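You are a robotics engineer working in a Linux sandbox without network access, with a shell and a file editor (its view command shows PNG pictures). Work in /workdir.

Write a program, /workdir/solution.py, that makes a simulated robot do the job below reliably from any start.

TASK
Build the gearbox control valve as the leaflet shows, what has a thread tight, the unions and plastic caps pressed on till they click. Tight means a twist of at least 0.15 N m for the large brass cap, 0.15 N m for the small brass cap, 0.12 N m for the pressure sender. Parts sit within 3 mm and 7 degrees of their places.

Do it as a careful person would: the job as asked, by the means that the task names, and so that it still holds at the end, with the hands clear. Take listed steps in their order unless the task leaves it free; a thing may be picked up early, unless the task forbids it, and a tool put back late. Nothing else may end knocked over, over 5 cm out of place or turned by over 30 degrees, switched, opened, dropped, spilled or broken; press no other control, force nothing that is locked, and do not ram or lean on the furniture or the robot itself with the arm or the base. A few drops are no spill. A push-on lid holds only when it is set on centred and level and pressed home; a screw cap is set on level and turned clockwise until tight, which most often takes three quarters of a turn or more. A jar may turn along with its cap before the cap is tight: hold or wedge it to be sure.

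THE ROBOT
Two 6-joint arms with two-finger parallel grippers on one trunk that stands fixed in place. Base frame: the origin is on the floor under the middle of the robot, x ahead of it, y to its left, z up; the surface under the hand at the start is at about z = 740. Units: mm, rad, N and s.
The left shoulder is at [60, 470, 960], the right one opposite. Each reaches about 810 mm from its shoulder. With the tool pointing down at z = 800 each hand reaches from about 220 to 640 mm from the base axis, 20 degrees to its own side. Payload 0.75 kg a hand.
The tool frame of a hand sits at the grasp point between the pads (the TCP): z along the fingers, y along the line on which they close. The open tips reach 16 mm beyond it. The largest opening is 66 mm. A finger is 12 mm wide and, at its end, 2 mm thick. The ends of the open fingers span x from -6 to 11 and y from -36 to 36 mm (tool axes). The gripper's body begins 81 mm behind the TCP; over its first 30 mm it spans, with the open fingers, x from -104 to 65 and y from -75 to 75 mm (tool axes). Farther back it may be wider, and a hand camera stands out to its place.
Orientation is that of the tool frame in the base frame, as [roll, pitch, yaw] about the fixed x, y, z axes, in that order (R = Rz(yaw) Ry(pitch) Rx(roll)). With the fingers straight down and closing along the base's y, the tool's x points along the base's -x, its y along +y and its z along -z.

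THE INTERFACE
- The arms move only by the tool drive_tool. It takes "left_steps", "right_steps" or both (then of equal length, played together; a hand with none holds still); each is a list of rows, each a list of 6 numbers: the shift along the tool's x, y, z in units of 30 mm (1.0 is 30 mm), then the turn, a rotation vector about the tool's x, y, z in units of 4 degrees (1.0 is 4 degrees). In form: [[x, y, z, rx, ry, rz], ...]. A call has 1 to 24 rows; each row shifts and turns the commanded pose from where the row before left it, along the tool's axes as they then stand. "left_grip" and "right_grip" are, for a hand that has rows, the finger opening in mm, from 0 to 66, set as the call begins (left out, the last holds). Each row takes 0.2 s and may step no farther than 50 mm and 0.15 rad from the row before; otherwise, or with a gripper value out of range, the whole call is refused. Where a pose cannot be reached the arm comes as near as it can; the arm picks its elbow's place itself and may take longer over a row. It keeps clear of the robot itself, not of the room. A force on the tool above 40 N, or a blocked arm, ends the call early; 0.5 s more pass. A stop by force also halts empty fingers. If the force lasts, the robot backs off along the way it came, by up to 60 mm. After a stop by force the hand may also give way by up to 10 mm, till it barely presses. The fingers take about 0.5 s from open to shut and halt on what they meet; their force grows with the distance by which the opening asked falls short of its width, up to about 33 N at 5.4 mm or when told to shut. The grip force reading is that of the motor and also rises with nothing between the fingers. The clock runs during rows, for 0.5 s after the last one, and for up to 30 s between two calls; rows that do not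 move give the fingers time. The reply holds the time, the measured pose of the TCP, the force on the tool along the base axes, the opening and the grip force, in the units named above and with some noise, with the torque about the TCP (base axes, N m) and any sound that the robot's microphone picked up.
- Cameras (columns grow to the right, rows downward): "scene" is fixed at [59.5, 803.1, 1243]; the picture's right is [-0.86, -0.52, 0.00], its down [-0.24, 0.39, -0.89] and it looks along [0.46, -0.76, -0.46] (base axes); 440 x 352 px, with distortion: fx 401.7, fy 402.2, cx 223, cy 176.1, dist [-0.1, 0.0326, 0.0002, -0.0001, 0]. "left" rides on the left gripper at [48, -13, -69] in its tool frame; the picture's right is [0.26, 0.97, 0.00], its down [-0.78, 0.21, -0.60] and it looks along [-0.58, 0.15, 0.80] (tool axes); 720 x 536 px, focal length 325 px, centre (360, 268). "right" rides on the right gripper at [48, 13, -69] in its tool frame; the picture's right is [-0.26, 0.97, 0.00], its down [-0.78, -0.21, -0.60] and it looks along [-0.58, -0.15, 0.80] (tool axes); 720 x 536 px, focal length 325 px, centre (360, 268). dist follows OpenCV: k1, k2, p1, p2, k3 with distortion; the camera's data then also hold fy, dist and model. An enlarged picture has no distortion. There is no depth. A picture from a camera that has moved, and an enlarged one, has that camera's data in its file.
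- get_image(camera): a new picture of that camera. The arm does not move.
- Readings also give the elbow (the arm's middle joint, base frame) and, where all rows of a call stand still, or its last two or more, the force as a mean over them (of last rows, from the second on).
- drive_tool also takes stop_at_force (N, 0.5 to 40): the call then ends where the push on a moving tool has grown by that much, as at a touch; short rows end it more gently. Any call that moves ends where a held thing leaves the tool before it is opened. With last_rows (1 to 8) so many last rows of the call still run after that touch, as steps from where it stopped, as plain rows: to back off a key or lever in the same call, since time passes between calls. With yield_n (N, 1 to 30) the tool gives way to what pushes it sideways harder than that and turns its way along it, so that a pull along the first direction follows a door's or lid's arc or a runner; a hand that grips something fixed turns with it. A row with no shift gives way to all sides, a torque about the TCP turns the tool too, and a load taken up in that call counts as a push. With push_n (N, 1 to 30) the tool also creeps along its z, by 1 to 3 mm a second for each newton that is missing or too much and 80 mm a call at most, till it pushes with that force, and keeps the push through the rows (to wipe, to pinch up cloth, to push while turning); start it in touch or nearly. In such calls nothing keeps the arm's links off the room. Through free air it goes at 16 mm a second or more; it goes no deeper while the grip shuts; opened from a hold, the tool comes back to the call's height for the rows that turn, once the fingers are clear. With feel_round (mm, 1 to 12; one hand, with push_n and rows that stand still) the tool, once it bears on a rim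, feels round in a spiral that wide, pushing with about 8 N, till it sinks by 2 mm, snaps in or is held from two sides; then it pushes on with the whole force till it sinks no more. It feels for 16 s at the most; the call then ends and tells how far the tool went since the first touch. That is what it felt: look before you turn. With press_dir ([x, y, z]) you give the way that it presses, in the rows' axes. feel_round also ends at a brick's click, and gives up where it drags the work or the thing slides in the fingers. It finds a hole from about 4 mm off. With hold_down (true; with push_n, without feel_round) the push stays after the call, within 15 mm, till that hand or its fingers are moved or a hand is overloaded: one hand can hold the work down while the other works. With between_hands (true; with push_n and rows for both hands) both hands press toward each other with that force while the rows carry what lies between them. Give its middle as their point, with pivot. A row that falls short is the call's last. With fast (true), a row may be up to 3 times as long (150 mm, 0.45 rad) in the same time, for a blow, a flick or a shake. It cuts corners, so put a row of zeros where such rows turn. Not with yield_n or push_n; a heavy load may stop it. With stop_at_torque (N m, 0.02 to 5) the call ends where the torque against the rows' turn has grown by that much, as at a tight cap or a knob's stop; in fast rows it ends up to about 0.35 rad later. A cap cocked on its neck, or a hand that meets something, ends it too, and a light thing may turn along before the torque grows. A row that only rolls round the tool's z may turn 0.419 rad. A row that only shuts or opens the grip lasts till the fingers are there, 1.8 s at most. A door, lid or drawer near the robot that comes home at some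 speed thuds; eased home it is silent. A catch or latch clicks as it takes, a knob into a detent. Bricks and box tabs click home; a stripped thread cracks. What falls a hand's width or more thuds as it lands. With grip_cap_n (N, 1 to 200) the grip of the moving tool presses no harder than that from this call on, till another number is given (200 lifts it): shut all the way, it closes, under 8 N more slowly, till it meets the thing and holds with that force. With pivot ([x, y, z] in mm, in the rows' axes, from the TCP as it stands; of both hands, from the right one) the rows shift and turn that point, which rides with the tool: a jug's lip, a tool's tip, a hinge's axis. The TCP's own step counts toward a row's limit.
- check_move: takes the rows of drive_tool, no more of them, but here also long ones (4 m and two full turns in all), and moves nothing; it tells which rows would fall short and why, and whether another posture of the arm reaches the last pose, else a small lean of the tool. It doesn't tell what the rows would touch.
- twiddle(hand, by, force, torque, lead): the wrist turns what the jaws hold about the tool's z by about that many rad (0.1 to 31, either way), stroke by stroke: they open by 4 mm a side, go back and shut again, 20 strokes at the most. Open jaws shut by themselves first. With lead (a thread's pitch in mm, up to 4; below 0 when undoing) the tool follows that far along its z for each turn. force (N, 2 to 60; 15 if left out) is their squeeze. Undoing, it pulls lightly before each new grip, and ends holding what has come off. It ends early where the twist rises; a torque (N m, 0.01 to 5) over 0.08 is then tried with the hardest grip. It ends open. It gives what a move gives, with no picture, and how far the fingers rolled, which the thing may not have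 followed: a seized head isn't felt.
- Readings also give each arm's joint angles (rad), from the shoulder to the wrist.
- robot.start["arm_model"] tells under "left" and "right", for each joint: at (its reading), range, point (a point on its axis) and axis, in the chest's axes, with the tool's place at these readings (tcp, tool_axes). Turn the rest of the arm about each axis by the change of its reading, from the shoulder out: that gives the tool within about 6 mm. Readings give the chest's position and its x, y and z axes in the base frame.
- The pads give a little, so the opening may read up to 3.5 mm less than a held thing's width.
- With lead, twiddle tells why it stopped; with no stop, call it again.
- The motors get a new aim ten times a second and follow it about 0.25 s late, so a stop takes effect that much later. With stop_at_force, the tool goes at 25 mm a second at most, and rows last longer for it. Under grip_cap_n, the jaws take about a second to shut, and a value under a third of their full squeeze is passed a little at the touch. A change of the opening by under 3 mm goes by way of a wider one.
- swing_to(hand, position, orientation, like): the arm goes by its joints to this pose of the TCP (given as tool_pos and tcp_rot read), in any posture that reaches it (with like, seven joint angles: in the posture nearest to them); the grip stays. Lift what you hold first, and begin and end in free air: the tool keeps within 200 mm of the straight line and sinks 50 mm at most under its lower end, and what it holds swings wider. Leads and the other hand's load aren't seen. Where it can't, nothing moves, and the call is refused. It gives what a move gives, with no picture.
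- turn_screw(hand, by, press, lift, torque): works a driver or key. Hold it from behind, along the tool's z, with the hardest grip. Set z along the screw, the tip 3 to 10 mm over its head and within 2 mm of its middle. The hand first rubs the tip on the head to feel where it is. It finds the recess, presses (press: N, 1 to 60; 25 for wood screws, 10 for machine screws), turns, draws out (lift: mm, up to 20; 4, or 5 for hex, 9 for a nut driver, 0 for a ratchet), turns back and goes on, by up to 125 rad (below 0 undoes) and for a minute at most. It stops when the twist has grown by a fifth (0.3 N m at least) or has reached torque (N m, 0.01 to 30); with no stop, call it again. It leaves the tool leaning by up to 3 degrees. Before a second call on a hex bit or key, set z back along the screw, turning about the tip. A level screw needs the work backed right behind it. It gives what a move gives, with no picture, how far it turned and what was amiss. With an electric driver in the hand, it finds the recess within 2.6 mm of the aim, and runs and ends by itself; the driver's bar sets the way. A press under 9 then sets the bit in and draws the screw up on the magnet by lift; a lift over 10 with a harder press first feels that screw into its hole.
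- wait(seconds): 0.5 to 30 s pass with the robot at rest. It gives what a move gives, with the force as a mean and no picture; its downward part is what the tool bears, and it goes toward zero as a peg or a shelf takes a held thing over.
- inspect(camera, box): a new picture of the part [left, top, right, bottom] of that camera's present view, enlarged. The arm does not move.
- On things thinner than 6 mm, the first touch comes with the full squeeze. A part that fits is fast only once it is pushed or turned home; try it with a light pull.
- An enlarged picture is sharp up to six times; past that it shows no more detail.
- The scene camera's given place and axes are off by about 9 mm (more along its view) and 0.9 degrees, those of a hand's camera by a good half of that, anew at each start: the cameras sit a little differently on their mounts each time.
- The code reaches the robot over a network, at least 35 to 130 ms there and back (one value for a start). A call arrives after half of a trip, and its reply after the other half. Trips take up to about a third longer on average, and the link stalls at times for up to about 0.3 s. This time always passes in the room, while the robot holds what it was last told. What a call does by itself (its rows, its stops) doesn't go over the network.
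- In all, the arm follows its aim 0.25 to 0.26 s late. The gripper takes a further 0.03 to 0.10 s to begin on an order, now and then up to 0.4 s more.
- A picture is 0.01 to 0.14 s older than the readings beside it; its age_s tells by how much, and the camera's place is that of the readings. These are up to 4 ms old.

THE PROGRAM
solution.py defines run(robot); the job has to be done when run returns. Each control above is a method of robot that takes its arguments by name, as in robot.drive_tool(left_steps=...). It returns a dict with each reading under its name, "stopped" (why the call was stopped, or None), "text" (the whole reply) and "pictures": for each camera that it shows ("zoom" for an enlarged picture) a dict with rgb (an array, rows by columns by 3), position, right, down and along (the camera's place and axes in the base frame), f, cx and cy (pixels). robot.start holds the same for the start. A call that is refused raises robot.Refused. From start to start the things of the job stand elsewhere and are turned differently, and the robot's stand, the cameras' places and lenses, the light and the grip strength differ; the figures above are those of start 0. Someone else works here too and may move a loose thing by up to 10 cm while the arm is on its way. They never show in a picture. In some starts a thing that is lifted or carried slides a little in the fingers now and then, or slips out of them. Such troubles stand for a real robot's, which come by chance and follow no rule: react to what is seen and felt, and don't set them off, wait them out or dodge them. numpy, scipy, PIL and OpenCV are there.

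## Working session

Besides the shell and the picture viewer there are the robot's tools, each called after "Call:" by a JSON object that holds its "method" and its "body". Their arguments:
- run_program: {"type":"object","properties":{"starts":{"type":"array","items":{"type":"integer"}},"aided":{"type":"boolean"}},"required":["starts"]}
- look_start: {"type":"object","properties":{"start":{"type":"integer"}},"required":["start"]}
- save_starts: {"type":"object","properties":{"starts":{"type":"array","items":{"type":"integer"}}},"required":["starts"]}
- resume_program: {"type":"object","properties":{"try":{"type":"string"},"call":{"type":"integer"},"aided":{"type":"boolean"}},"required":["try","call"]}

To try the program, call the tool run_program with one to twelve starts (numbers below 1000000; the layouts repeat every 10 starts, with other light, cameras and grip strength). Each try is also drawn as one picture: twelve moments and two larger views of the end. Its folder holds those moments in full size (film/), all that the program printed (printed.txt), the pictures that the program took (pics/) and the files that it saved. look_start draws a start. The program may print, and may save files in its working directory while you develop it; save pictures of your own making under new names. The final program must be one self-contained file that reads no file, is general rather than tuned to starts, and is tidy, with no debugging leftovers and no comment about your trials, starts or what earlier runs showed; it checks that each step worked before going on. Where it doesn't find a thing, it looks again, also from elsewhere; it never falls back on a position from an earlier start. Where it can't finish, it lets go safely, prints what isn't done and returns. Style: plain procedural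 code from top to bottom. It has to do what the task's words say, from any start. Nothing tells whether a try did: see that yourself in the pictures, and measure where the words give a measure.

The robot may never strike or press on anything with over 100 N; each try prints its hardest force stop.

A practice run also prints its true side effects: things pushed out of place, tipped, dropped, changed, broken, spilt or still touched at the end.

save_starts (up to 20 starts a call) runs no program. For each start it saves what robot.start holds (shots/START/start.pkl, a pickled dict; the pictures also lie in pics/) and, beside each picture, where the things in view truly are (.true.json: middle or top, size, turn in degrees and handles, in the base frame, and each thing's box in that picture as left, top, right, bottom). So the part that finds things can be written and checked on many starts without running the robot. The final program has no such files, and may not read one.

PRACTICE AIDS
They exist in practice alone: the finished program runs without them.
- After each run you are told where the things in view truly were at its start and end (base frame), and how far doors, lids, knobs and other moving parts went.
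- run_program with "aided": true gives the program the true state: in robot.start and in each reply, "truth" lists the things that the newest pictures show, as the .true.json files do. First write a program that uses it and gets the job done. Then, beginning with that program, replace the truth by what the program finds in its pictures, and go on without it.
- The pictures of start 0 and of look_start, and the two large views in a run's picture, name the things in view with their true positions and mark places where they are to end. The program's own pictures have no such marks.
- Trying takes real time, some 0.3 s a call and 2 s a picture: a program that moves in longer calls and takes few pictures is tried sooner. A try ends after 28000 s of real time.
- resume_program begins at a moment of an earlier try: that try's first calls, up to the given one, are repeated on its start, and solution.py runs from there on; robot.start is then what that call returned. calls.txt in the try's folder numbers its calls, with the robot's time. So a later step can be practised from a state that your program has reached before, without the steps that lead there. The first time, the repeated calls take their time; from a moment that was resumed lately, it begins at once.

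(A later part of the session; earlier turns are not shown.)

```bash
cd /workdir && cat runs/019_start8/dev.txt | grep -v '^relaxed\|^open' | cut -c1-200
```

```text
plan large brass cap -130 [ 0.   18.   29.43 41.55] [  0.    24.   -65.77 -33.53]
large brass cap seen [0.03 0.45 0.37 0.14 0.37 0.1 ] 0.7564935064935064
   lower [-0.71 -0.34  4.13] 1.9
   lower [-0.14 -0.68  3.2 ] 1.7
   lower [-1.34 -0.62 -1.37] 1.8
down t 131.8 p [-0.67 -1.24 -1.37] [-0.17  0.37 -0.17] F [-6.1, -4.5, 1.8] T [-0.04, 0.01, -0.01] w 50.0 0.1 
large brass cap seen twice [-0.23 -0.09  0.02 -0.05  0.04  0.74] 0.6449399656946827
shut t 133.5 p [-0.72 -1.03 -1.56] [-0.25  0.3  -0.11] F [-3.38, -2.55, 3.58] T [-0.02, 0.18, 0.01] w 31.5 32.7 
   lift [-0.79 -0.46  1.49] -3.7
   lift [-1.47 -0.29  2.72] -3.3
held [ 5.07  0.09 23.21]
in hand [-0.11  0.31  0.31  0.34 -0.33  1.67] 0.7127659574468085 truth large brass cap c [589.0, -97.0, 806.0] inblock [181.2  42.4] z [793.0, 819.0] yaw -91.0 tilt 1
   lower [ 0.37 -1.04 11.14] 3.6
   lower [ 0.83 -1.11  9.84] 1.6
   lower [ 0.7  -0.98  7.06] 1.8
   lower [ 1.54 -0.32  5.96] 4.3
stood [1.2  1.01 0.96] [-2.4 -4.4  4.3]
   lift [-0.14 -0.28  1.48] -5.0
   lift [ 0.05 -0.4   6.13] -4.9
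   lift [ 0.14 -0.82  9.77] -3.9
   lift [-0.3  -0.3  13.64] -4.7
left plan [  0.    24.   -77.62 -33.53]
large brass cap seen [ 4.02 -1.09  1.95 -0.26 -0.15  0.19] 0.6191950464396285
   lower [0.31 0.91 4.68] 2.6
   lower [-0.44  0.74  1.92] 1.6
   lower [-0.91  0.77 -0.95] 2.4
down t 166.9 p [ 0.32  1.09 -0.94] [ 0.28 -0.08 -0.01] F [-1.9, 3.3, 2.4] T [0.1, 0.02, -0.02] w 49.9 0.1 
large brass cap seen twice [-0.67 -0.13  0.63 -0.12 -0.11 -1.29] 0.6064516129032258
shut t 168.7 p [ 0.53  0.96 -0.98] [ 0.23 -0.05 -0.05] F [-3.25, 7.28, 3.0] T [-0.14, -0.13, -0.02] w 31.6 32.9 
   lift [-1.13  1.7   0.67] -3.6
   lift [-1.28  1.35  1.2 ] -3.8
   lift [-1.03  0.36  4.92] -4.9
held [ 7.32 -0.12 22.41] truth large brass cap c [332.0, -126.0, 758.0] inblock [ 258.8 -204.4] z [745.0, 770.0] yaw -79.0 tilt 1
in hand [ 0.94  0.26 -0.32  0.13 -0.37 -0.66] 0.6262626262626263 truth large brass cap c [614.0, 110.0, 829.0] inblock [-26.7  27.4] z [816.0, 842.0] yaw -3.0 tilt 1
block seen [ 0.29 -0.22 -0.02] (0.8041958041958042, 115)
   lower [ 0.92 -1.14  8.3 ] 1.7
   lower [-0.05 -0.71  4.98] 2.1
   lower [-0.66 -0.64  2.66] 0.5
   lower [-0.66 -0.36  1.29] 1.2
   lower [-0.45 -0.04  0.16] 0.5
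   sink 1.4 push 1.0 felt 4.7 [609.21 106.51] [ -0. -10.  13.   9. -18.  -9.]
   sink 1.3 push 0.8 felt 7.2 [609.31 106.43] [ -1. -13.  14.   7. -15.  -4.]
   sink 1.3 push -2.5 felt -8.8 [609.29 106.52] [ -1.  37.  22.  -5. -10.  -7.]
   sink 2.7 push -0.5 felt -6.6 [609.21 106.82] [-1. 32. 12.  2. -5. -4.]
   sink 1.3 push 1.5 felt 8.1 [609.32 106.51] [ -0. -14.  15.  10. -21.  -3.]
   sink 1.4 push 1.5 felt 7.0 [609.34 106.51] [-0. -9. -1.  9. -3. -4.]
   sink 1.8 push -1.7 felt -6.5 [609.57 106.75] [-1. 36. 17. -1. -9. -5.]
   sink 1.5 push 0.3 felt 4.3 [609.59 106.66] [ 0. -7.  5.  1. -6.  0.]
   sink 3.0 push -0.8 felt -4.3 [609.58 106.75] [ -0.  30.  19.  -0. -12.  -4.]
   sink 1.8 push 1.2 felt 5.4 [609.26 106.68] [ -0. -22.  35.  12. -36. -10.]
   sink 1.8 push 1.4 felt 5.7 [609.42 106.53] [ -1. -14.  11.  13. -16.  -5.]
   sink 3.6 push -0.7 felt -5.3 [609.12 106.33] [ -2.  27.  23.   7. -16.  -7.]
   sink 2.0 push 1.3 felt 6.4 [609.4  106.82] [  0. -12.  13.  11. -19.  -4.]
   sink 2.1 push 1.5 felt 5.7 [609.65 106.77] [-0. -9. -2.  9. -4. -3.]
   sink 4.0 push -0.7 felt -4.8 [609.85 106.64] [  0.  30.  15.  -1. -11.  -4.]
   sink 2.1 push 1.3 felt 3.8 [609.57 106.61] [ -0.  -8.   6.   9. -12.  -3.]
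   sink 2.0 push 1.4 felt 6.9 [609.66 106.62] [ -1. -10.   3.  11.  -8.  -4.]
   sink 2.3 push -1.7 felt -6.5 [609.58 106.69] [-2. 41.  4. -2.  4. -3.]
   sink 2.2 push 0.3 felt 3.2 [609.5  106.67] [ 0. -7.  3.  1. -3. -0.]
   sink 2.2 push 0.1 felt 2.2 [609.66 106.55] [ 0. -5.  0.  1. -2. -0.]
blocked from [-0.45 -0.04  0.16] at [ 0.43  0.62 -0.84]
   lift [-0.03  0.3   3.09] -2.8
   lower [0.6  0.82 8.4 ] 1.5
   lower [0.31 0.85 6.14] 0.7
   lower [0.82 0.59 4.06] 0.8
   lower [1.49 0.37 3.25] 0.9
   lower [2.37 0.14 2.34] 2.4
   lower [2.14 0.37 0.34] 3.0
   sink 3.3 push 1.0 felt 3.9 [611.09 105.44] [ 0. -6. -3.  4. -1.  2.]
   sink 3.4 push 0.3 felt -0.7 [611.24 105.45] [ 1. -2. -8. -1.  5.  0.]
   sink 3.3 push 2.3 felt 3.8 [611.24 105.41] [  1. -10.  -5.   5.  -4.   3.]
   sink 3.3 push 1.6 felt 1.7 [611.26 105.5 ] [ 1. -9. -3.  5. -3.  0.]
   sink 3.3 push 2.7 felt 6.4 [611.35 105.42] [  1. -11.  -4.  10.  -6.  -0.]
   sink 8.1 push -0.0 felt -6.1 [612.18 104.78] [  0.  41. -20.  -4.  16.   4.]
   sink 3.7 push 2.0 felt -1.1 [610.53 104.08] [  0.   3. -15.  -2.   5.   3.]
   sink 3.7 push 1.4 felt -0.6 [611.21 103.38] [  1.   4. -27.  -1.  11.   6.]
   sink 3.6 push 3.4 felt 7.2 [611.55 103.27] [  0. -12.  -5.  14.  -8.  -0.]
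   sink 3.5 push 0.0 felt 2.6 [612.8  102.58] [  1.   4. -15.  -2.   4.   4.]
blocked from [2.14 0.37 0.34] at [ 5.24 -0.97  0.54]
   lift [ 3.04 -0.16 11.4 ] -2.0
   lower [ 0.12 -0.63  8.46] -2.2
   lower [-0.13 -0.92  5.8 ] -2.5
   lower [-0.07 -0.87  5.9 ] -2.4
   lower [ 1.06 -0.49  6.23] -1.8
   lower [ 1.79 -0.32  6.52] -0.8
   lower [0.67 0.31 2.77] -2.0
   lower [0.46 0.69 0.69] -1.4
   sink 3.0 push 1.0 felt -1.1 [608.7  106.98] [ -0.  -9.   6.   5. -10.  -2.]
   sink 1.4 push 3.0 felt -0.4 [608.73 107.05] [  2. -10.  -5.   7.  -7.   5.]
   sink 1.3 push 2.9 felt 0.2 [608.76 107.04] [ -0. -12.  -5.  13.  -5.  -0.]
   sink 1.3 push 4.9 felt 2.6 [608.77 106.99] [  1. -17.  -8.  18.  -9.   2.]
   sink 1.2 push 5.3 felt 8.4 [608.86 106.94] [  0. -18.  -8.  22. -11.  -0.]
blocked from [-0.84  0.69  0.69] at [-0.45  0.5  -1.84]
   lift [-0.18  0.12  0.12] -6.5
   lift [-1.04 -0.19  5.16] -3.9
   lower [0.97 0.67 6.98] -0.7
   lower [2.5  0.72 7.16] 1.0
   lower [1.89 0.66 5.05] 0.9
   lower [3.23 0.38 5.07] 0.6
   lower [2.26 0.57 0.8 ] 4.1
   sink 3.8 push 1.0 felt 5.2 [612.37 104.74] [-0. -7. -2.  6. -2. -0.]
   sink 5.6 push -0.8 felt -6.5 [613.02 104.38] [ 0. 38.  1. -3. -0.  0.]
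   sink 5.0 push 1.2 felt -0.7 [612.87 104.28] [-0. -8.  1.  6. -5. -0.]
   sink 3.8 push 3.2 felt 2.8 [612.16 103.98] [  1. -11.  -5.   9.  -6.   1.]
   sink 3.7 push 3.9 felt 2.0 [611.77 104.05] [  1.  -9. -19.  10.   5.   2.]
   sink 3.2 push 4.7 felt 8.8 [611.96 104.06] [  3. -18.  -2.  13. -14.  -0.]
   sink 3.2 push 0.7 felt 0.0 [612.16 103.9 ] [ -0.  -2. -10.   2.   4.   0.]
   sink 3.2 push 2.7 felt 3.0 [612.17 103.88] [  1.  -8. -11.   8.  -0.   2.]
   sink 3.2 push 2.7 felt 3.5 [612.17 103.88] [  0. -11.  -4.  11.  -5.  -0.]
blocked from [3.56 0.57 0.8 ] at [ 3.99 -0.23  0.15]
   lift [-0.06  0.33  1.09] -4.4
   lift [0.49 0.39 6.18] -3.4
   lower [-0.29  0.56  6.92] -1.6
   lower [-0.14  0.73  7.21] -3.0
   lower [0.39 0.89 7.65] -1.7
   lower [1.21 0.92 7.11] -0.8
   lower [ 0.71 -0.16  5.19] -0.9
   lower [-0.54 -0.    1.69] -1.5
   lower [-0.29 -0.03  0.6 ] -2.0
   sink 3.4 push 1.0 felt 4.8 [609.45 107.55] [-0. -7.  0.  6. -3. -2.]
   sink 7.0 push -0.4 felt -5.0 [609.44 107.51] [-0. 28. 12. -1. -5. -3.]
   sink 6.5 push 1.6 felt -0.8 [608.24 108.23] [-0. -8. -3.  6.  4.  0.]
   sink 3.2 push 3.6 felt 0.6 [604.31 108.15] [  0. -10.  -6.   2.   6.   1.]
   sink 3.2 push 3.4 felt 2.8 [603.76 108.26] [  1. -13.  -6.  11.  -3.   0.]
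   sink 3.2 push 3.6 felt 1.9 [603.26 108.42] [  0. -13.  -8.  13.  -2.  -0.]
   sink 3.0 push 4.5 felt 8.1 [603.23 108.43] [  2. -16.  -6.  12.  -9.   2.]
   sink 3.1 push 0.5 felt -0.4 [602.97 108.54] [-0. -5. -3.  2.  2.  2.]
   sink 3.0 push 2.5 felt 5.8 [603.11 108.56] [  1. -11.  -3.   9.  -5.  -0.]
   sink 3.2 push 0.2 felt -0.1 [602.92 108.55] [ 0. -5. -1. -0.  1.  0.]
   sink 3.2 push 2.2 felt 3.3 [602.94 108.55] [  1. -11.  -2.   7.  -5.   2.]
   sink 3.2 push 2.0 felt 0.5 [602.38 108.63] [ 1. -9. -5.  4.  1.  3.]
   sink 3.3 push 4.0 felt 6.1 [602.31 108.67] [  0. -16.  -4.  15.  -8.   0.]
   sink 3.2 push 1.5 felt 5.5 [601.85 108.7 ] [ 1. -8. -4.  2.  1.  2.]
blocked from [-0.29  1.27  0.6 ] at [-7.27 -1.91  0.24]
   lift [-0.85  0.32  3.49] -4.2
   lower [0.79 1.19 9.22] 0.5
   lower [0.39 1.35 6.38] 2.0
   lower [-0.57  1.32  3.  ] 2.2
   lower [-0.21  0.24  0.85] 2.7
   lower [-0.62  1.56 -1.35] 1.6
   sink 1.4 push 1.0 felt 8.7 [608.75 106.88] [  0. -10.   5.   6.  -8.  -2.]
   sink 1.5 push -3.0 felt -6.1 [608.76 107.01] [ -3.  40.  19.  -1.  -5. -16.]
   sink 1.6 push -1.0 felt -6.9 [608.74 107.  ] [ -2.  31.  24.   4. -17. -10.]
   sink 1.5 push 1.0 felt 7.6 [609.02 106.95] [ -1. -19.  27.  14. -27.  -7.]
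   sink 1.5 push -2.7 felt -7.6 [608.94 106.86] [ -4.  31.  36.   6. -21. -20.]
   sink 2.8 push -0.7 felt -4.6 [608.82 107.41] [ -2.  29.  20.   7. -11.  -6.]
   sink 1.8 push 1.3 felt 7.8 [609.02 107.34] [ -0. -13.  14.  12. -19.  -4.]
   sink 1.9 push -2.5 felt -5.4 [609.49 107.13] [-3. 40. 17.  1. -9. -2.]
   sink 2.0 push -0.5 felt -4.9 [609.39 107.11] [-0. 36.  8. -1. -5. -1.]
   sink 2.0 push 1.5 felt 6.2 [609.46 106.98] [  0. -10.   2.   8.  -8.   0.]
   sink 2.0 push -1.1 felt -3.8 [609.47 107.11] [-1. 38.  9. -1. -4. -2.]
   sink 2.0 push 0.9 felt 3.6 [609.46 107.02] [-0. -7. -2.  5. -2. -0.]
   sink 2.0 push 0.4 felt 4.4 [609.46 107.02] [ 0. -6. -1.  2. -1.  0.]
blocked from [-0.62  0.26 -1.35] at [ 0.    0.9  -0.97]
   lift [-0.75  0.3   0.  ] -4.6
   lift [-1.14  0.37  2.68] -4.1
   lower [ 2.54 -0.93  8.83] 0.2
   lower [ 1.89 -1.44  5.61] 0.6
   lower [2.13 0.52 5.25] 1.3
   lower [2.13 0.45 4.01] 1.8
   lower [1.61 0.29 1.53] 1.0
   lower [ 1.43 -0.93 -1.31] 6.0
   sink 1.7 push 1.0 felt 5.7 [609.14 107.23] [ 0. -8.  1.  4. -4. -0.]
   sink 1.8 push -1.2 felt -9.4 [609.06 107.29] [ -2.  34.  18.   2. -10.  -9.]
   sink 1.7 push 0.8 felt 7.6 [609.67 107.37] [-1. -8.  4. 10. -8. -1.]
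   sink 2.0 push -2.8 felt -6.0 [609.65 107.07] [-4. 42. 13.  1. -2. -9.]
   sink 2.3 push -0.8 felt -4.8 [609.63 107.02] [-2. 36. 10.  4. -5. -7.]
   sink 2.0 push 1.2 felt 6.4 [609.68 106.89] [-1. -8.  1. 11. -6. -2.]
   sink 3.4 push -1.6 felt -6.2 [609.68 107.01] [-1. 43. -3. -7. 10.  0.]
   sink 4.5 push 0.4 felt -2.3 [610.59 107.48] [-0. -6. -2.  9. -1. -1.]
   sink 4.0 push 2.4 felt 5.1 [610.33 107.37] [  1. -11.  -3.   8.  -5.   0.]
   sink 4.0 push 0.8 felt 2.6 [610.43 107.21] [-0. -5. -3.  4. -1.  0.]
   sink 4.0 push 1.1 felt 3.3 [610.55 107.19] [-0. -7. -2.  7. -2. -0.]
blocked from [-0.37  0.88 -1.31] at [0.82 1.64 0.99]
   lift [ 0.92 -0.63  6.07] -3.6
   lower [0.53 0.19 7.42] 1.9
   lower [0.55 0.1  5.2 ] 1.6
   lower [0.35 0.84 3.13] 1.4
   lower [0.07 0.67 1.18] 0.8
   lower [0.51 0.99 0.54] 7.6
   sink 3.6 push 1.0 felt 2.8 [610.51 104.25] [-0. -7. -2.  4. -2.  0.]
   sink 3.7 push 1.2 felt 3.4 [610.55 104.23] [-0. -7. -2.  5. -2. -0.]
blocked from [ 2.31 -0.81  0.54] at [ 2.45 -0.82  0.66]
   lift [-0.3   1.11  3.56] -3.4
   lower [-3.23  0.01  2.56] -0.3
   lower [-2.3  -0.33  3.35] -0.1
   lower [-1.71 -1.26  0.34] 0.0
   sink 4.2 push 1.0 felt -2.4 [609.79 106.87] [ 1. -6. -7.  4.  2. -0.]
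   sink 4.2 push 3.0 felt -2.7 [608.57 106.23] [  1.  -3. -26.   1.  14.   7.]
   sink 4.4 push 5.0 felt -1.3 [608.47 106.29] [  4. -10. -25.   7.   5.   9.]
   sink 4.8 push 7.0 felt 1.8 [607.18 106.07] [  4. -11. -39.   7.  13.   8.]
   sink 5.3 push 8.0 felt 2.4 [605.74 106.11] [  5. -16. -36.   6.  10.  13.]
   sink 5.5 push 8.4 felt 2.5 [604.92 106.62] [  6. -14. -40.   8.  10.   7.]
blocked from [0.1  0.54 0.34] at [-3.56 -1.95  2.51]
   lift [-0.71 -0.41  5.41] -4.3
   lower [ 1.56  1.86 12.9 ] 2.0
   lower [ 1.26  0.67 10.19] 2.4
   lower [1.04 1.11 7.37] 1.5
   lower [ 0.2  -0.49  3.16] -0.1
   lower [ 0.37 -0.66  1.01] 3.9
   lower [ 0.35 -0.6   0.98] 5.6
   sink 4.1 push 1.0 felt -0.3 [606.61 105.02] [ -0.  -2. -12.   5.   6.  -0.]
   sink 4.2 push 3.0 felt 2.3 [606.67 104.97] [  1.  -7. -17.   9.   4.   2.]
   sink 4.2 push 3.6 felt 1.2 [606.19 104.99] [  0. -13.  -7.  14.  -3.  -2.]
   sink 4.3 push 5.0 felt 3.5 [605.58 105.02] [  2. -13. -18.  14.   2.  -0.]
   sink 4.5 push 4.6 felt 3.6 [605.07 105.04] [  2. -12. -18.  11.   3.  -0.]
blocked from [-1.46 -2.4   0.98] at [-2.56 -3.18  1.54]
   lift [-0.23  0.15  4.51] -5.0
   sink 26.6 push 1.0 felt -0.8 [603.25 105.55] [-1. -9. 11.  4. -8. -1.]
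   sink 25.1 push 1.0 felt 5.0 [603.37 105.81] [-0. -7.  4.  6. -7.  0.]
   sink 25.1 push 1.6 felt -0.8 [603.48 106.03] [-0. -7. -5.  8. -0. -0.]
   sink 25.2 push 3.7 felt 5.6 [603.28 106.13] [  1. -13.  -9.  12.  -3.   2.]
   sink 25.2 push 2.4 felt 0.3 [602.78 106.1 ] [  1.  -8. -11.   6.   3.   4.]
   sink 25.4 push 4.6 felt 3.1 [602.36 106.12] [  2. -12. -18.  10.   3.  -4.]
   sink 25.5 push 5.3 felt 3.6 [602.32 106.06] [  3. -13. -20.  12.   1.   0.]
truth large brass cap c [602.0, 110.0, 817.0] inblock [-23.2  16.2] z [803.0, 831.0] yaw -1.0 tilt 4
CHECKPOINT cap call 233 time 361.4
turn [-5.78  1.66  1.17] tilt [0.62 0.2 ] yaw -11.7 lag [  2.  38. -31.   7.  13. -11.] Fz 1.7 T [0.02, 0.01, 0.1] 31.6
turn [-4.85  3.33  1.24] tilt [ 0.35 -0.14] yaw -19.6 lag [  3.  33. -24.  11.   8.  -7.] Fz 1.5 T [0.13, -0.07, 0.1] 31.6
turn [-4.88  3.94  0.95] tilt [ 0.22 -0.3 ] yaw -26.9 lag [  2.  30. -18.  13.   4. -13.] Fz 1.2 T [0.09, 0.01, 0.03] 31.6
turn [-4.41  4.09  1.26] tilt [-0.02 -0.6 ] yaw -34.6 lag [  1.  30. -19.  16.   4. -13.] Fz 0.0 T [-0.05, -0.13, 0.01] 31.6
turn [-5.89  3.51  1.26] tilt [-0.04 -0.65] yaw -42.4 lag [ -1.  25. -10.  12.  -1. -11.] Fz -1.7 T [-0.04, -0.13, 0.0] 31.6
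turn [-5.55  4.52  1.45] tilt [ 0.1  -0.62] yaw -49.8 lag [  1. -17.   1.   5.  -4. -10.] Fz 4.7 T [-0.08, -0.17, 0.04] 31.6
turn [-3.72  5.17  1.39] tilt [-0.31 -0.92] yaw -57.2 lag [  1. -14.  -4.  10.  -6. -14.] Fz 4.6 T [-0.11, -0.22, 0.06] 31.6
turn [-2.6   5.62  1.58] tilt [-0.56 -1.12] yaw -64.9 lag [  1. -12. -10.  10.  -3. -11.] Fz 2.9 T [-0.13, -0.23, 0.07] 31.6
truth large brass cap c [605.0, 116.0, 816.0] inblock [-29.6  18.1] z [803.0, 830.0] yaw -62.0 tilt 2
regrip [-5.13  0.63  3.93] tilt [-0.28 -0.27] yaw -4.9 lag [ 2. -3.  1.  7.  0. -3.] Fz 1.1 T [0.05, -0.04, 0.02] 31.6
turn [-5.89  3.81  3.85] tilt [ 0.08 -0.69] yaw -34.5 lag [ -1.  28. -13.  18.   2. -18.] Fz 1.7 T [0.12, 0.01, 0.05] 31.6
turn [-3.35  5.72  4.12] tilt [-0.45 -1.16] yaw -64.9 lag [  1. -13.  -7.  10.  -3. -10.] Fz 4.7 T [-0.04, -0.19, 0.05] 31.6
truth large brass cap c [603.0, 119.0, 813.0] inblock [-32.2  15.6] z [794.0, 832.0] yaw -124.0 tilt 18
regrip [-5.53  1.22 13.16] tilt [-0.1  -0.64] yaw -5.0 lag [  2.   5. -19.   6.  20.   0.] Fz 2.1 T [-0.1, -0.06, -0.15] 28.1
turn [-4.21  3.86 13.02] tilt [-0.02 -0.11] yaw -34.5 lag [  3.  27. -12.   8.  -6. -11.] Fz 1.4 T [0.08, 0.09, 0.03] 28.2
turn [-2.81  6.77 12.39] tilt [-0.54 -0.94] yaw -64.3 lag [  3. -21.   9.   9. -16. -17.] Fz 5.2 T [-0.1, -0.06, 0.09] 28.2
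truth large brass cap c [608.0, 111.0, 813.0] inblock [-25.2  22. ] z [801.0, 826.0] yaw -163.0 tilt 0
regrip [-5.96  1.34 12.3 ] tilt [-0.13 -0.13] yaw -4.8 lag [ 5. -3.  3.  3.  0. -6.] Fz 2.2 T [-0.07, -0.04, -0.07] 28.4
turn [-5.    4.23 12.03] tilt [ 0.39 -0.04] yaw -34.2 lag [  4.  28. -15.   4.   2. -16.] Fz 0.6 T [-0.05, 0.0, 0.09] 28.4
turn [-2.43  6.42 12.27] tilt [-0.19 -0.87] yaw -64.4 lag [  4. -11. -12.   5.  -1. -16.] Fz 5.5 T [-0.13, -0.09, 0.1] 28.4
truth large brass cap c [608.0, 111.0, 813.0] inblock [-25.2  22. ] z [801.0, 826.0] yaw 142.0 tilt 0
regrip [-5.83  1.24 12.07] tilt [ 0.07 -0.17] yaw -4.6 lag [ 3.  1. -7. -0. 11. -0.] Fz 0.5 T [-0.11, -0.08, -0.04] 28.4
turn [-4.85  4.13 12.12] tilt [ 0.49 -0.17] yaw -34.5 lag [  5.  32. -23.   2.   9.  -8.] Fz 1.1 T [-0.03, 0.05, 0.07] 28.4
turn [-2.53  6.1  12.16] tilt [-0.37 -0.61] yaw -64.6 lag [  5. -16.   0.  -0. -11.  -9.] Fz 3.9 T [-0.08, -0.18, 0.11] 28.4
truth large brass cap c [608.0, 111.0, 813.0] inblock [-25.2  22. ] z [800.0, 825.0] yaw 91.0 tilt 0
regrip [-4.07  1.2  12.8 ] tilt [ 0.09 -0.22] yaw -5.2 lag [ 6.  2. -9.  0.  8.  5.] Fz 0.5 T [0.04, 0.11, -0.02] 28.4
turn [-3.72  3.43 12.94] tilt [-0.25 -0.03] yaw -34.7 lag [  3.  26.  -9.   7. -11.  -7.] Fz -2.5 T [-0.12, -0.31, 0.04] 28.4
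turn [-3.42  7.99 11.31] tilt [-0.37 -0.87] yaw -64.7 lag [  6. -23.  14.   2. -15.  -5.] Fz 4.1 T [-0.05, -0.16, 0.05] 28.4
truth large brass cap c [608.0, 111.0, 813.0] inblock [-25.2  22. ] z [800.0, 825.0] yaw 43.0 tilt 0
regrip [-6.12  1.66  8.41] tilt [ 0.01 -0.31] yaw -4.7 lag [ 5. -1. -2.  4.  6. -0.] Fz 0.4 T [-0.21, -0.1, -0.07] 32.2
turn [-5.58  5.    8.08] tilt [ 0.48 -0.46] yaw -34.7 lag [  4.  29. -17.   6.   9.  -7.] Fz 0.0 T [-0.05, -0.04, 0.06] 31.5
turn [-2.89  7.47  7.98] tilt [-0.37 -0.78] yaw -64.6 lag [  6. -20.   8.   2. -13.  -7.] Fz 4.9 T [-0.01, -0.21, 0.11] 31.5
truth large brass cap c [608.0, 111.0, 813.0] inblock [-25.2  22. ] z [800.0, 825.0] yaw -5.0 tilt 0
regrip [-7.3   1.29  7.1 ] tilt [ 0.16 -0.32] yaw -5.1 lag [ 3. -2. -0. -1.  6.  2.] Fz -0.2 T [-0.16, -0.18, -0.04] 31.3
turn [-6.02  5.02  6.76] tilt [ 0.37 -0.31] yaw -34.5 lag [  4.  23.  -6.   6.   0. -10.] Fz 2.6 T [0.17, 0.14, 0.07] 31.3
turn [-3.06  7.64  6.68] tilt [ 0.02 -1.08] yaw -64.1 lag [  4. -13.  -8.   8.   2. -22.] Fz 4.9 T [-0.19, -0.03, 0.08] 31.3
truth large brass cap c [608.0, 111.0, 812.0] inblock [-25.2  22. ] z [800.0, 825.0] yaw -63.0 tilt 0
regrip [-7.07  1.35  6.78] tilt [ 0.16 -0.36] yaw -4.9 lag [ 4. -2.  1.  1.  5.  1.] Fz 4.4 T [0.13, 0.14, 0.1] 31.3
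turn [-5.82  4.73  6.62] tilt [ 0.47 -0.09] yaw -34.6 lag [ 5. 24. -8.  0.  1. -5.] Fz 3.0 T [0.14, 0.16, 0.02] 31.3
turn [-2.95  7.33  6.16] tilt [ 0.17 -0.86] yaw -64.8 lag [  7.  -7. -18.  -1.  10.  -7.] Fz 6.6 T [-0.14, 0.01, 0.04] 31.3
truth large brass cap c [608.0, 111.0, 812.0] inblock [-25.2  22. ] z [800.0, 825.0] yaw -123.0 tilt 0
regrip [-5.95  1.14  5.96] tilt [0.35 0.01] yaw -4.9 lag [  2.   4. -11.   1.  10.  -5.] Fz 9.2 T [0.16, 0.28, 0.16] 31.3
turn [-4.99  4.22  6.15] tilt [ 0.23 -0.25] yaw -34.3 lag [  3.  28. -14.  10.   2. -17.] Fz 2.1 T [0.04, 0.12, 0.1] 31.3
turn [-2.63  6.56  5.99] tilt [-0.26 -0.92] yaw -64.3 lag [  3. -14.  -6.   7.  -5. -18.] Fz 5.4 T [-0.1, 0.18, 0.1] 31.3
truth large brass cap c [608.0, 111.0, 812.0] inblock [-25.2  22. ] z [799.0, 824.0] yaw 177.0 tilt 0
regrip [-6.28  0.93  6.73] tilt [-0.03 -0.31] yaw -5.0 lag [ 3. -4.  3.  3.  3. -1.] Fz 1.8 T [-0.03, -0.08, -0.04] 31.5
turn [-5.26  4.16  6.43] tilt [ 0.2 -0. ] yaw -34.2 lag [  3.  24.  -6.   6.  -5. -17.] Fz 2.1 T [0.06, 0.16, 0.11] 31.3
turn [-2.84  6.73  6.15] tilt [-0.17 -0.64] yaw -64.3 lag [  5. -17.   1.  -0.  -9. -14.] Fz 5.1 T [-0.08, 0.1, 0.07] 31.3
truth large brass cap c [608.0, 111.0, 812.0] inblock [-25.2  22. ] z [799.0, 824.0] yaw 118.0 tilt 0
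regrip [-6.42  1.04  5.89] tilt [-0.05 -0.23] yaw -5.1 lag [ 3. -4.  6.  1. -1.  0.] Fz 4.4 T [0.12, 0.16, 0.07] 31.2
turn [-5.44  4.42  5.77] tilt [ 0.24 -0.16] yaw -34.1 lag [  3.  25.  -7.   9.  -3. -19.] Fz -0.7 T [-0.18, -0.1, 0.05] 31.2
turn [-2.7   6.65  5.8 ] tilt [-0.2  -0.73] yaw -64.7 lag [  5. -14.  -6.   0.  -3.  -9.] Fz 5.5 T [-0.16, -0.1, 0.1] 31.2
truth large brass cap c [608.0, 111.0, 811.0] inblock [-25.2  22. ] z [799.0, 824.0] yaw 57.0 tilt 0
regrip [-7.09  1.    4.13] tilt [ 0.25 -0.14] yaw -4.5 lag [ 4.  1. -6.  0. 11. -4.] Fz 5.3 T [0.05, 0.32, 0.03] 31.5
turn [-5.87  4.62  4.12] tilt [ 0.67 -0.51] yaw -34.4 lag [  3.  32. -24.   7.  17. -12.] Fz 4.2 T [0.09, 0.12, 0.09] 31.5
turn [-3.01  7.42  4.04] tilt [-0.   -1.03] yaw -64.4 lag [  5. -12. -10.   6.   3. -17.] Fz 6.1 T [-0.05, 0.03, 0.05] 31.5
truth large brass cap c [608.0, 111.0, 811.0] inblock [-26.2  21.8] z [799.0, 824.0] yaw -2.0 tilt 0
regrip [-6.06  1.22  4.48] tilt [ 0.02 -0.25] yaw -5.0 lag [ 3. -2.  1.  3.  3. -3.] Fz 1.1 T [-0.09, -0.06, -0.04] 31.3
turn [-5.02  4.16  4.23] tilt [ 0.27 -0.25] yaw -34.5 lag [  3.  29. -15.   7.   3. -12.] Fz 3.5 T [0.11, 0.19, 0.1] 31.3
turn [-2.63  6.49  4.44] tilt [-0.24 -0.61] yaw -64.3 lag [  5. -17.   1.   1. -10. -15.] Fz 4.8 T [-0.09, 0.07, 0.08] 31.3
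truth large brass cap c [608.0, 111.0, 811.0] inblock [-26.2  21.8] z [798.0, 823.0] yaw -62.0 tilt 0
regrip [-5.45  0.91  4.72] tilt [-0.01  0.02] yaw -5.0 lag [ 4. -3.  3. -0. -1.  2.] Fz 3.6 T [0.02, 0.07, 0.0] 31.4
more [-4.39  7.87  4.95] tilt [-0.57 -1.23] yaw -65.0 lag [  3.  16.  10.   9. -12.  -4.] Fz -10.5 T [-0.06, -0.31, 0.12] 31.3
more [-3.85  7.84  4.73] tilt [-0.33 -1.42] yaw -67.0 lag [  8. -17.   0.  10.  -2.  -7.] Fz 5.3 T [0.09, -0.2, 0.05] 31.3
more [-3.56  7.96  4.74] tilt [-0.17 -1.65] yaw -69.2 lag [  8.  -8. -18.  12.  13.  -7.] Fz 5.5 T [0.03, -0.32, 0.05] 31.3
more [-3.48  8.09  4.37] tilt [-0.28 -1.67] yaw -71.1 lag [  7. -11. -12.  13.   7.  -9.] Fz 5.6 T [0.04, -0.09, 0.07] 31.3
more [-3.4   8.25  4.4 ] tilt [-0.32 -1.61] yaw -72.8 lag [  7. -14.  -5.  12.   2. -12.] Fz 5.9 T [0.07, -0.11, 0.08] 31.3
more [-3.17  8.27  4.28] tilt [-0.34 -1.51] yaw -75.0 lag [  8. -13.  -7.   8.   3.  -7.] Fz 6.3 T [0.04, -0.16, 0.06] 31.3
more [-2.83  8.34  4.3 ] tilt [-0.43 -1.52] yaw -77.1 lag [  9. -11. -11.   7.   5.  -4.] Fz 4.9 T [0.02, -0.25, 0.04] 31.3
more [-2.68  8.4   4.27] tilt [-0.42 -1.52] yaw -79.2 lag [  9.  -8. -17.   5.   9.  -3.] Fz 6.3 T [0.0, -0.28, 0.09] 31.3
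more [-2.56  8.49  4.34] tilt [-0.49 -1.44] yaw -80.9 lag [  9. -14.  -5.   4.   0.  -4.] Fz 6.1 T [0.1, -0.14, 0.11] 31.3
more [-2.58  8.58  4.37] tilt [-0.41 -1.79] yaw -82.7 lag [  7.  -3. -28.  10.  14. -14.] Fz 4.8 T [0.06, -0.09, 0.07] 31.3
truth large brass cap c [606.0, 113.0, 810.0] inblock [-25.6  21.3] z [798.0, 823.0] yaw -141.0 tilt 0
```

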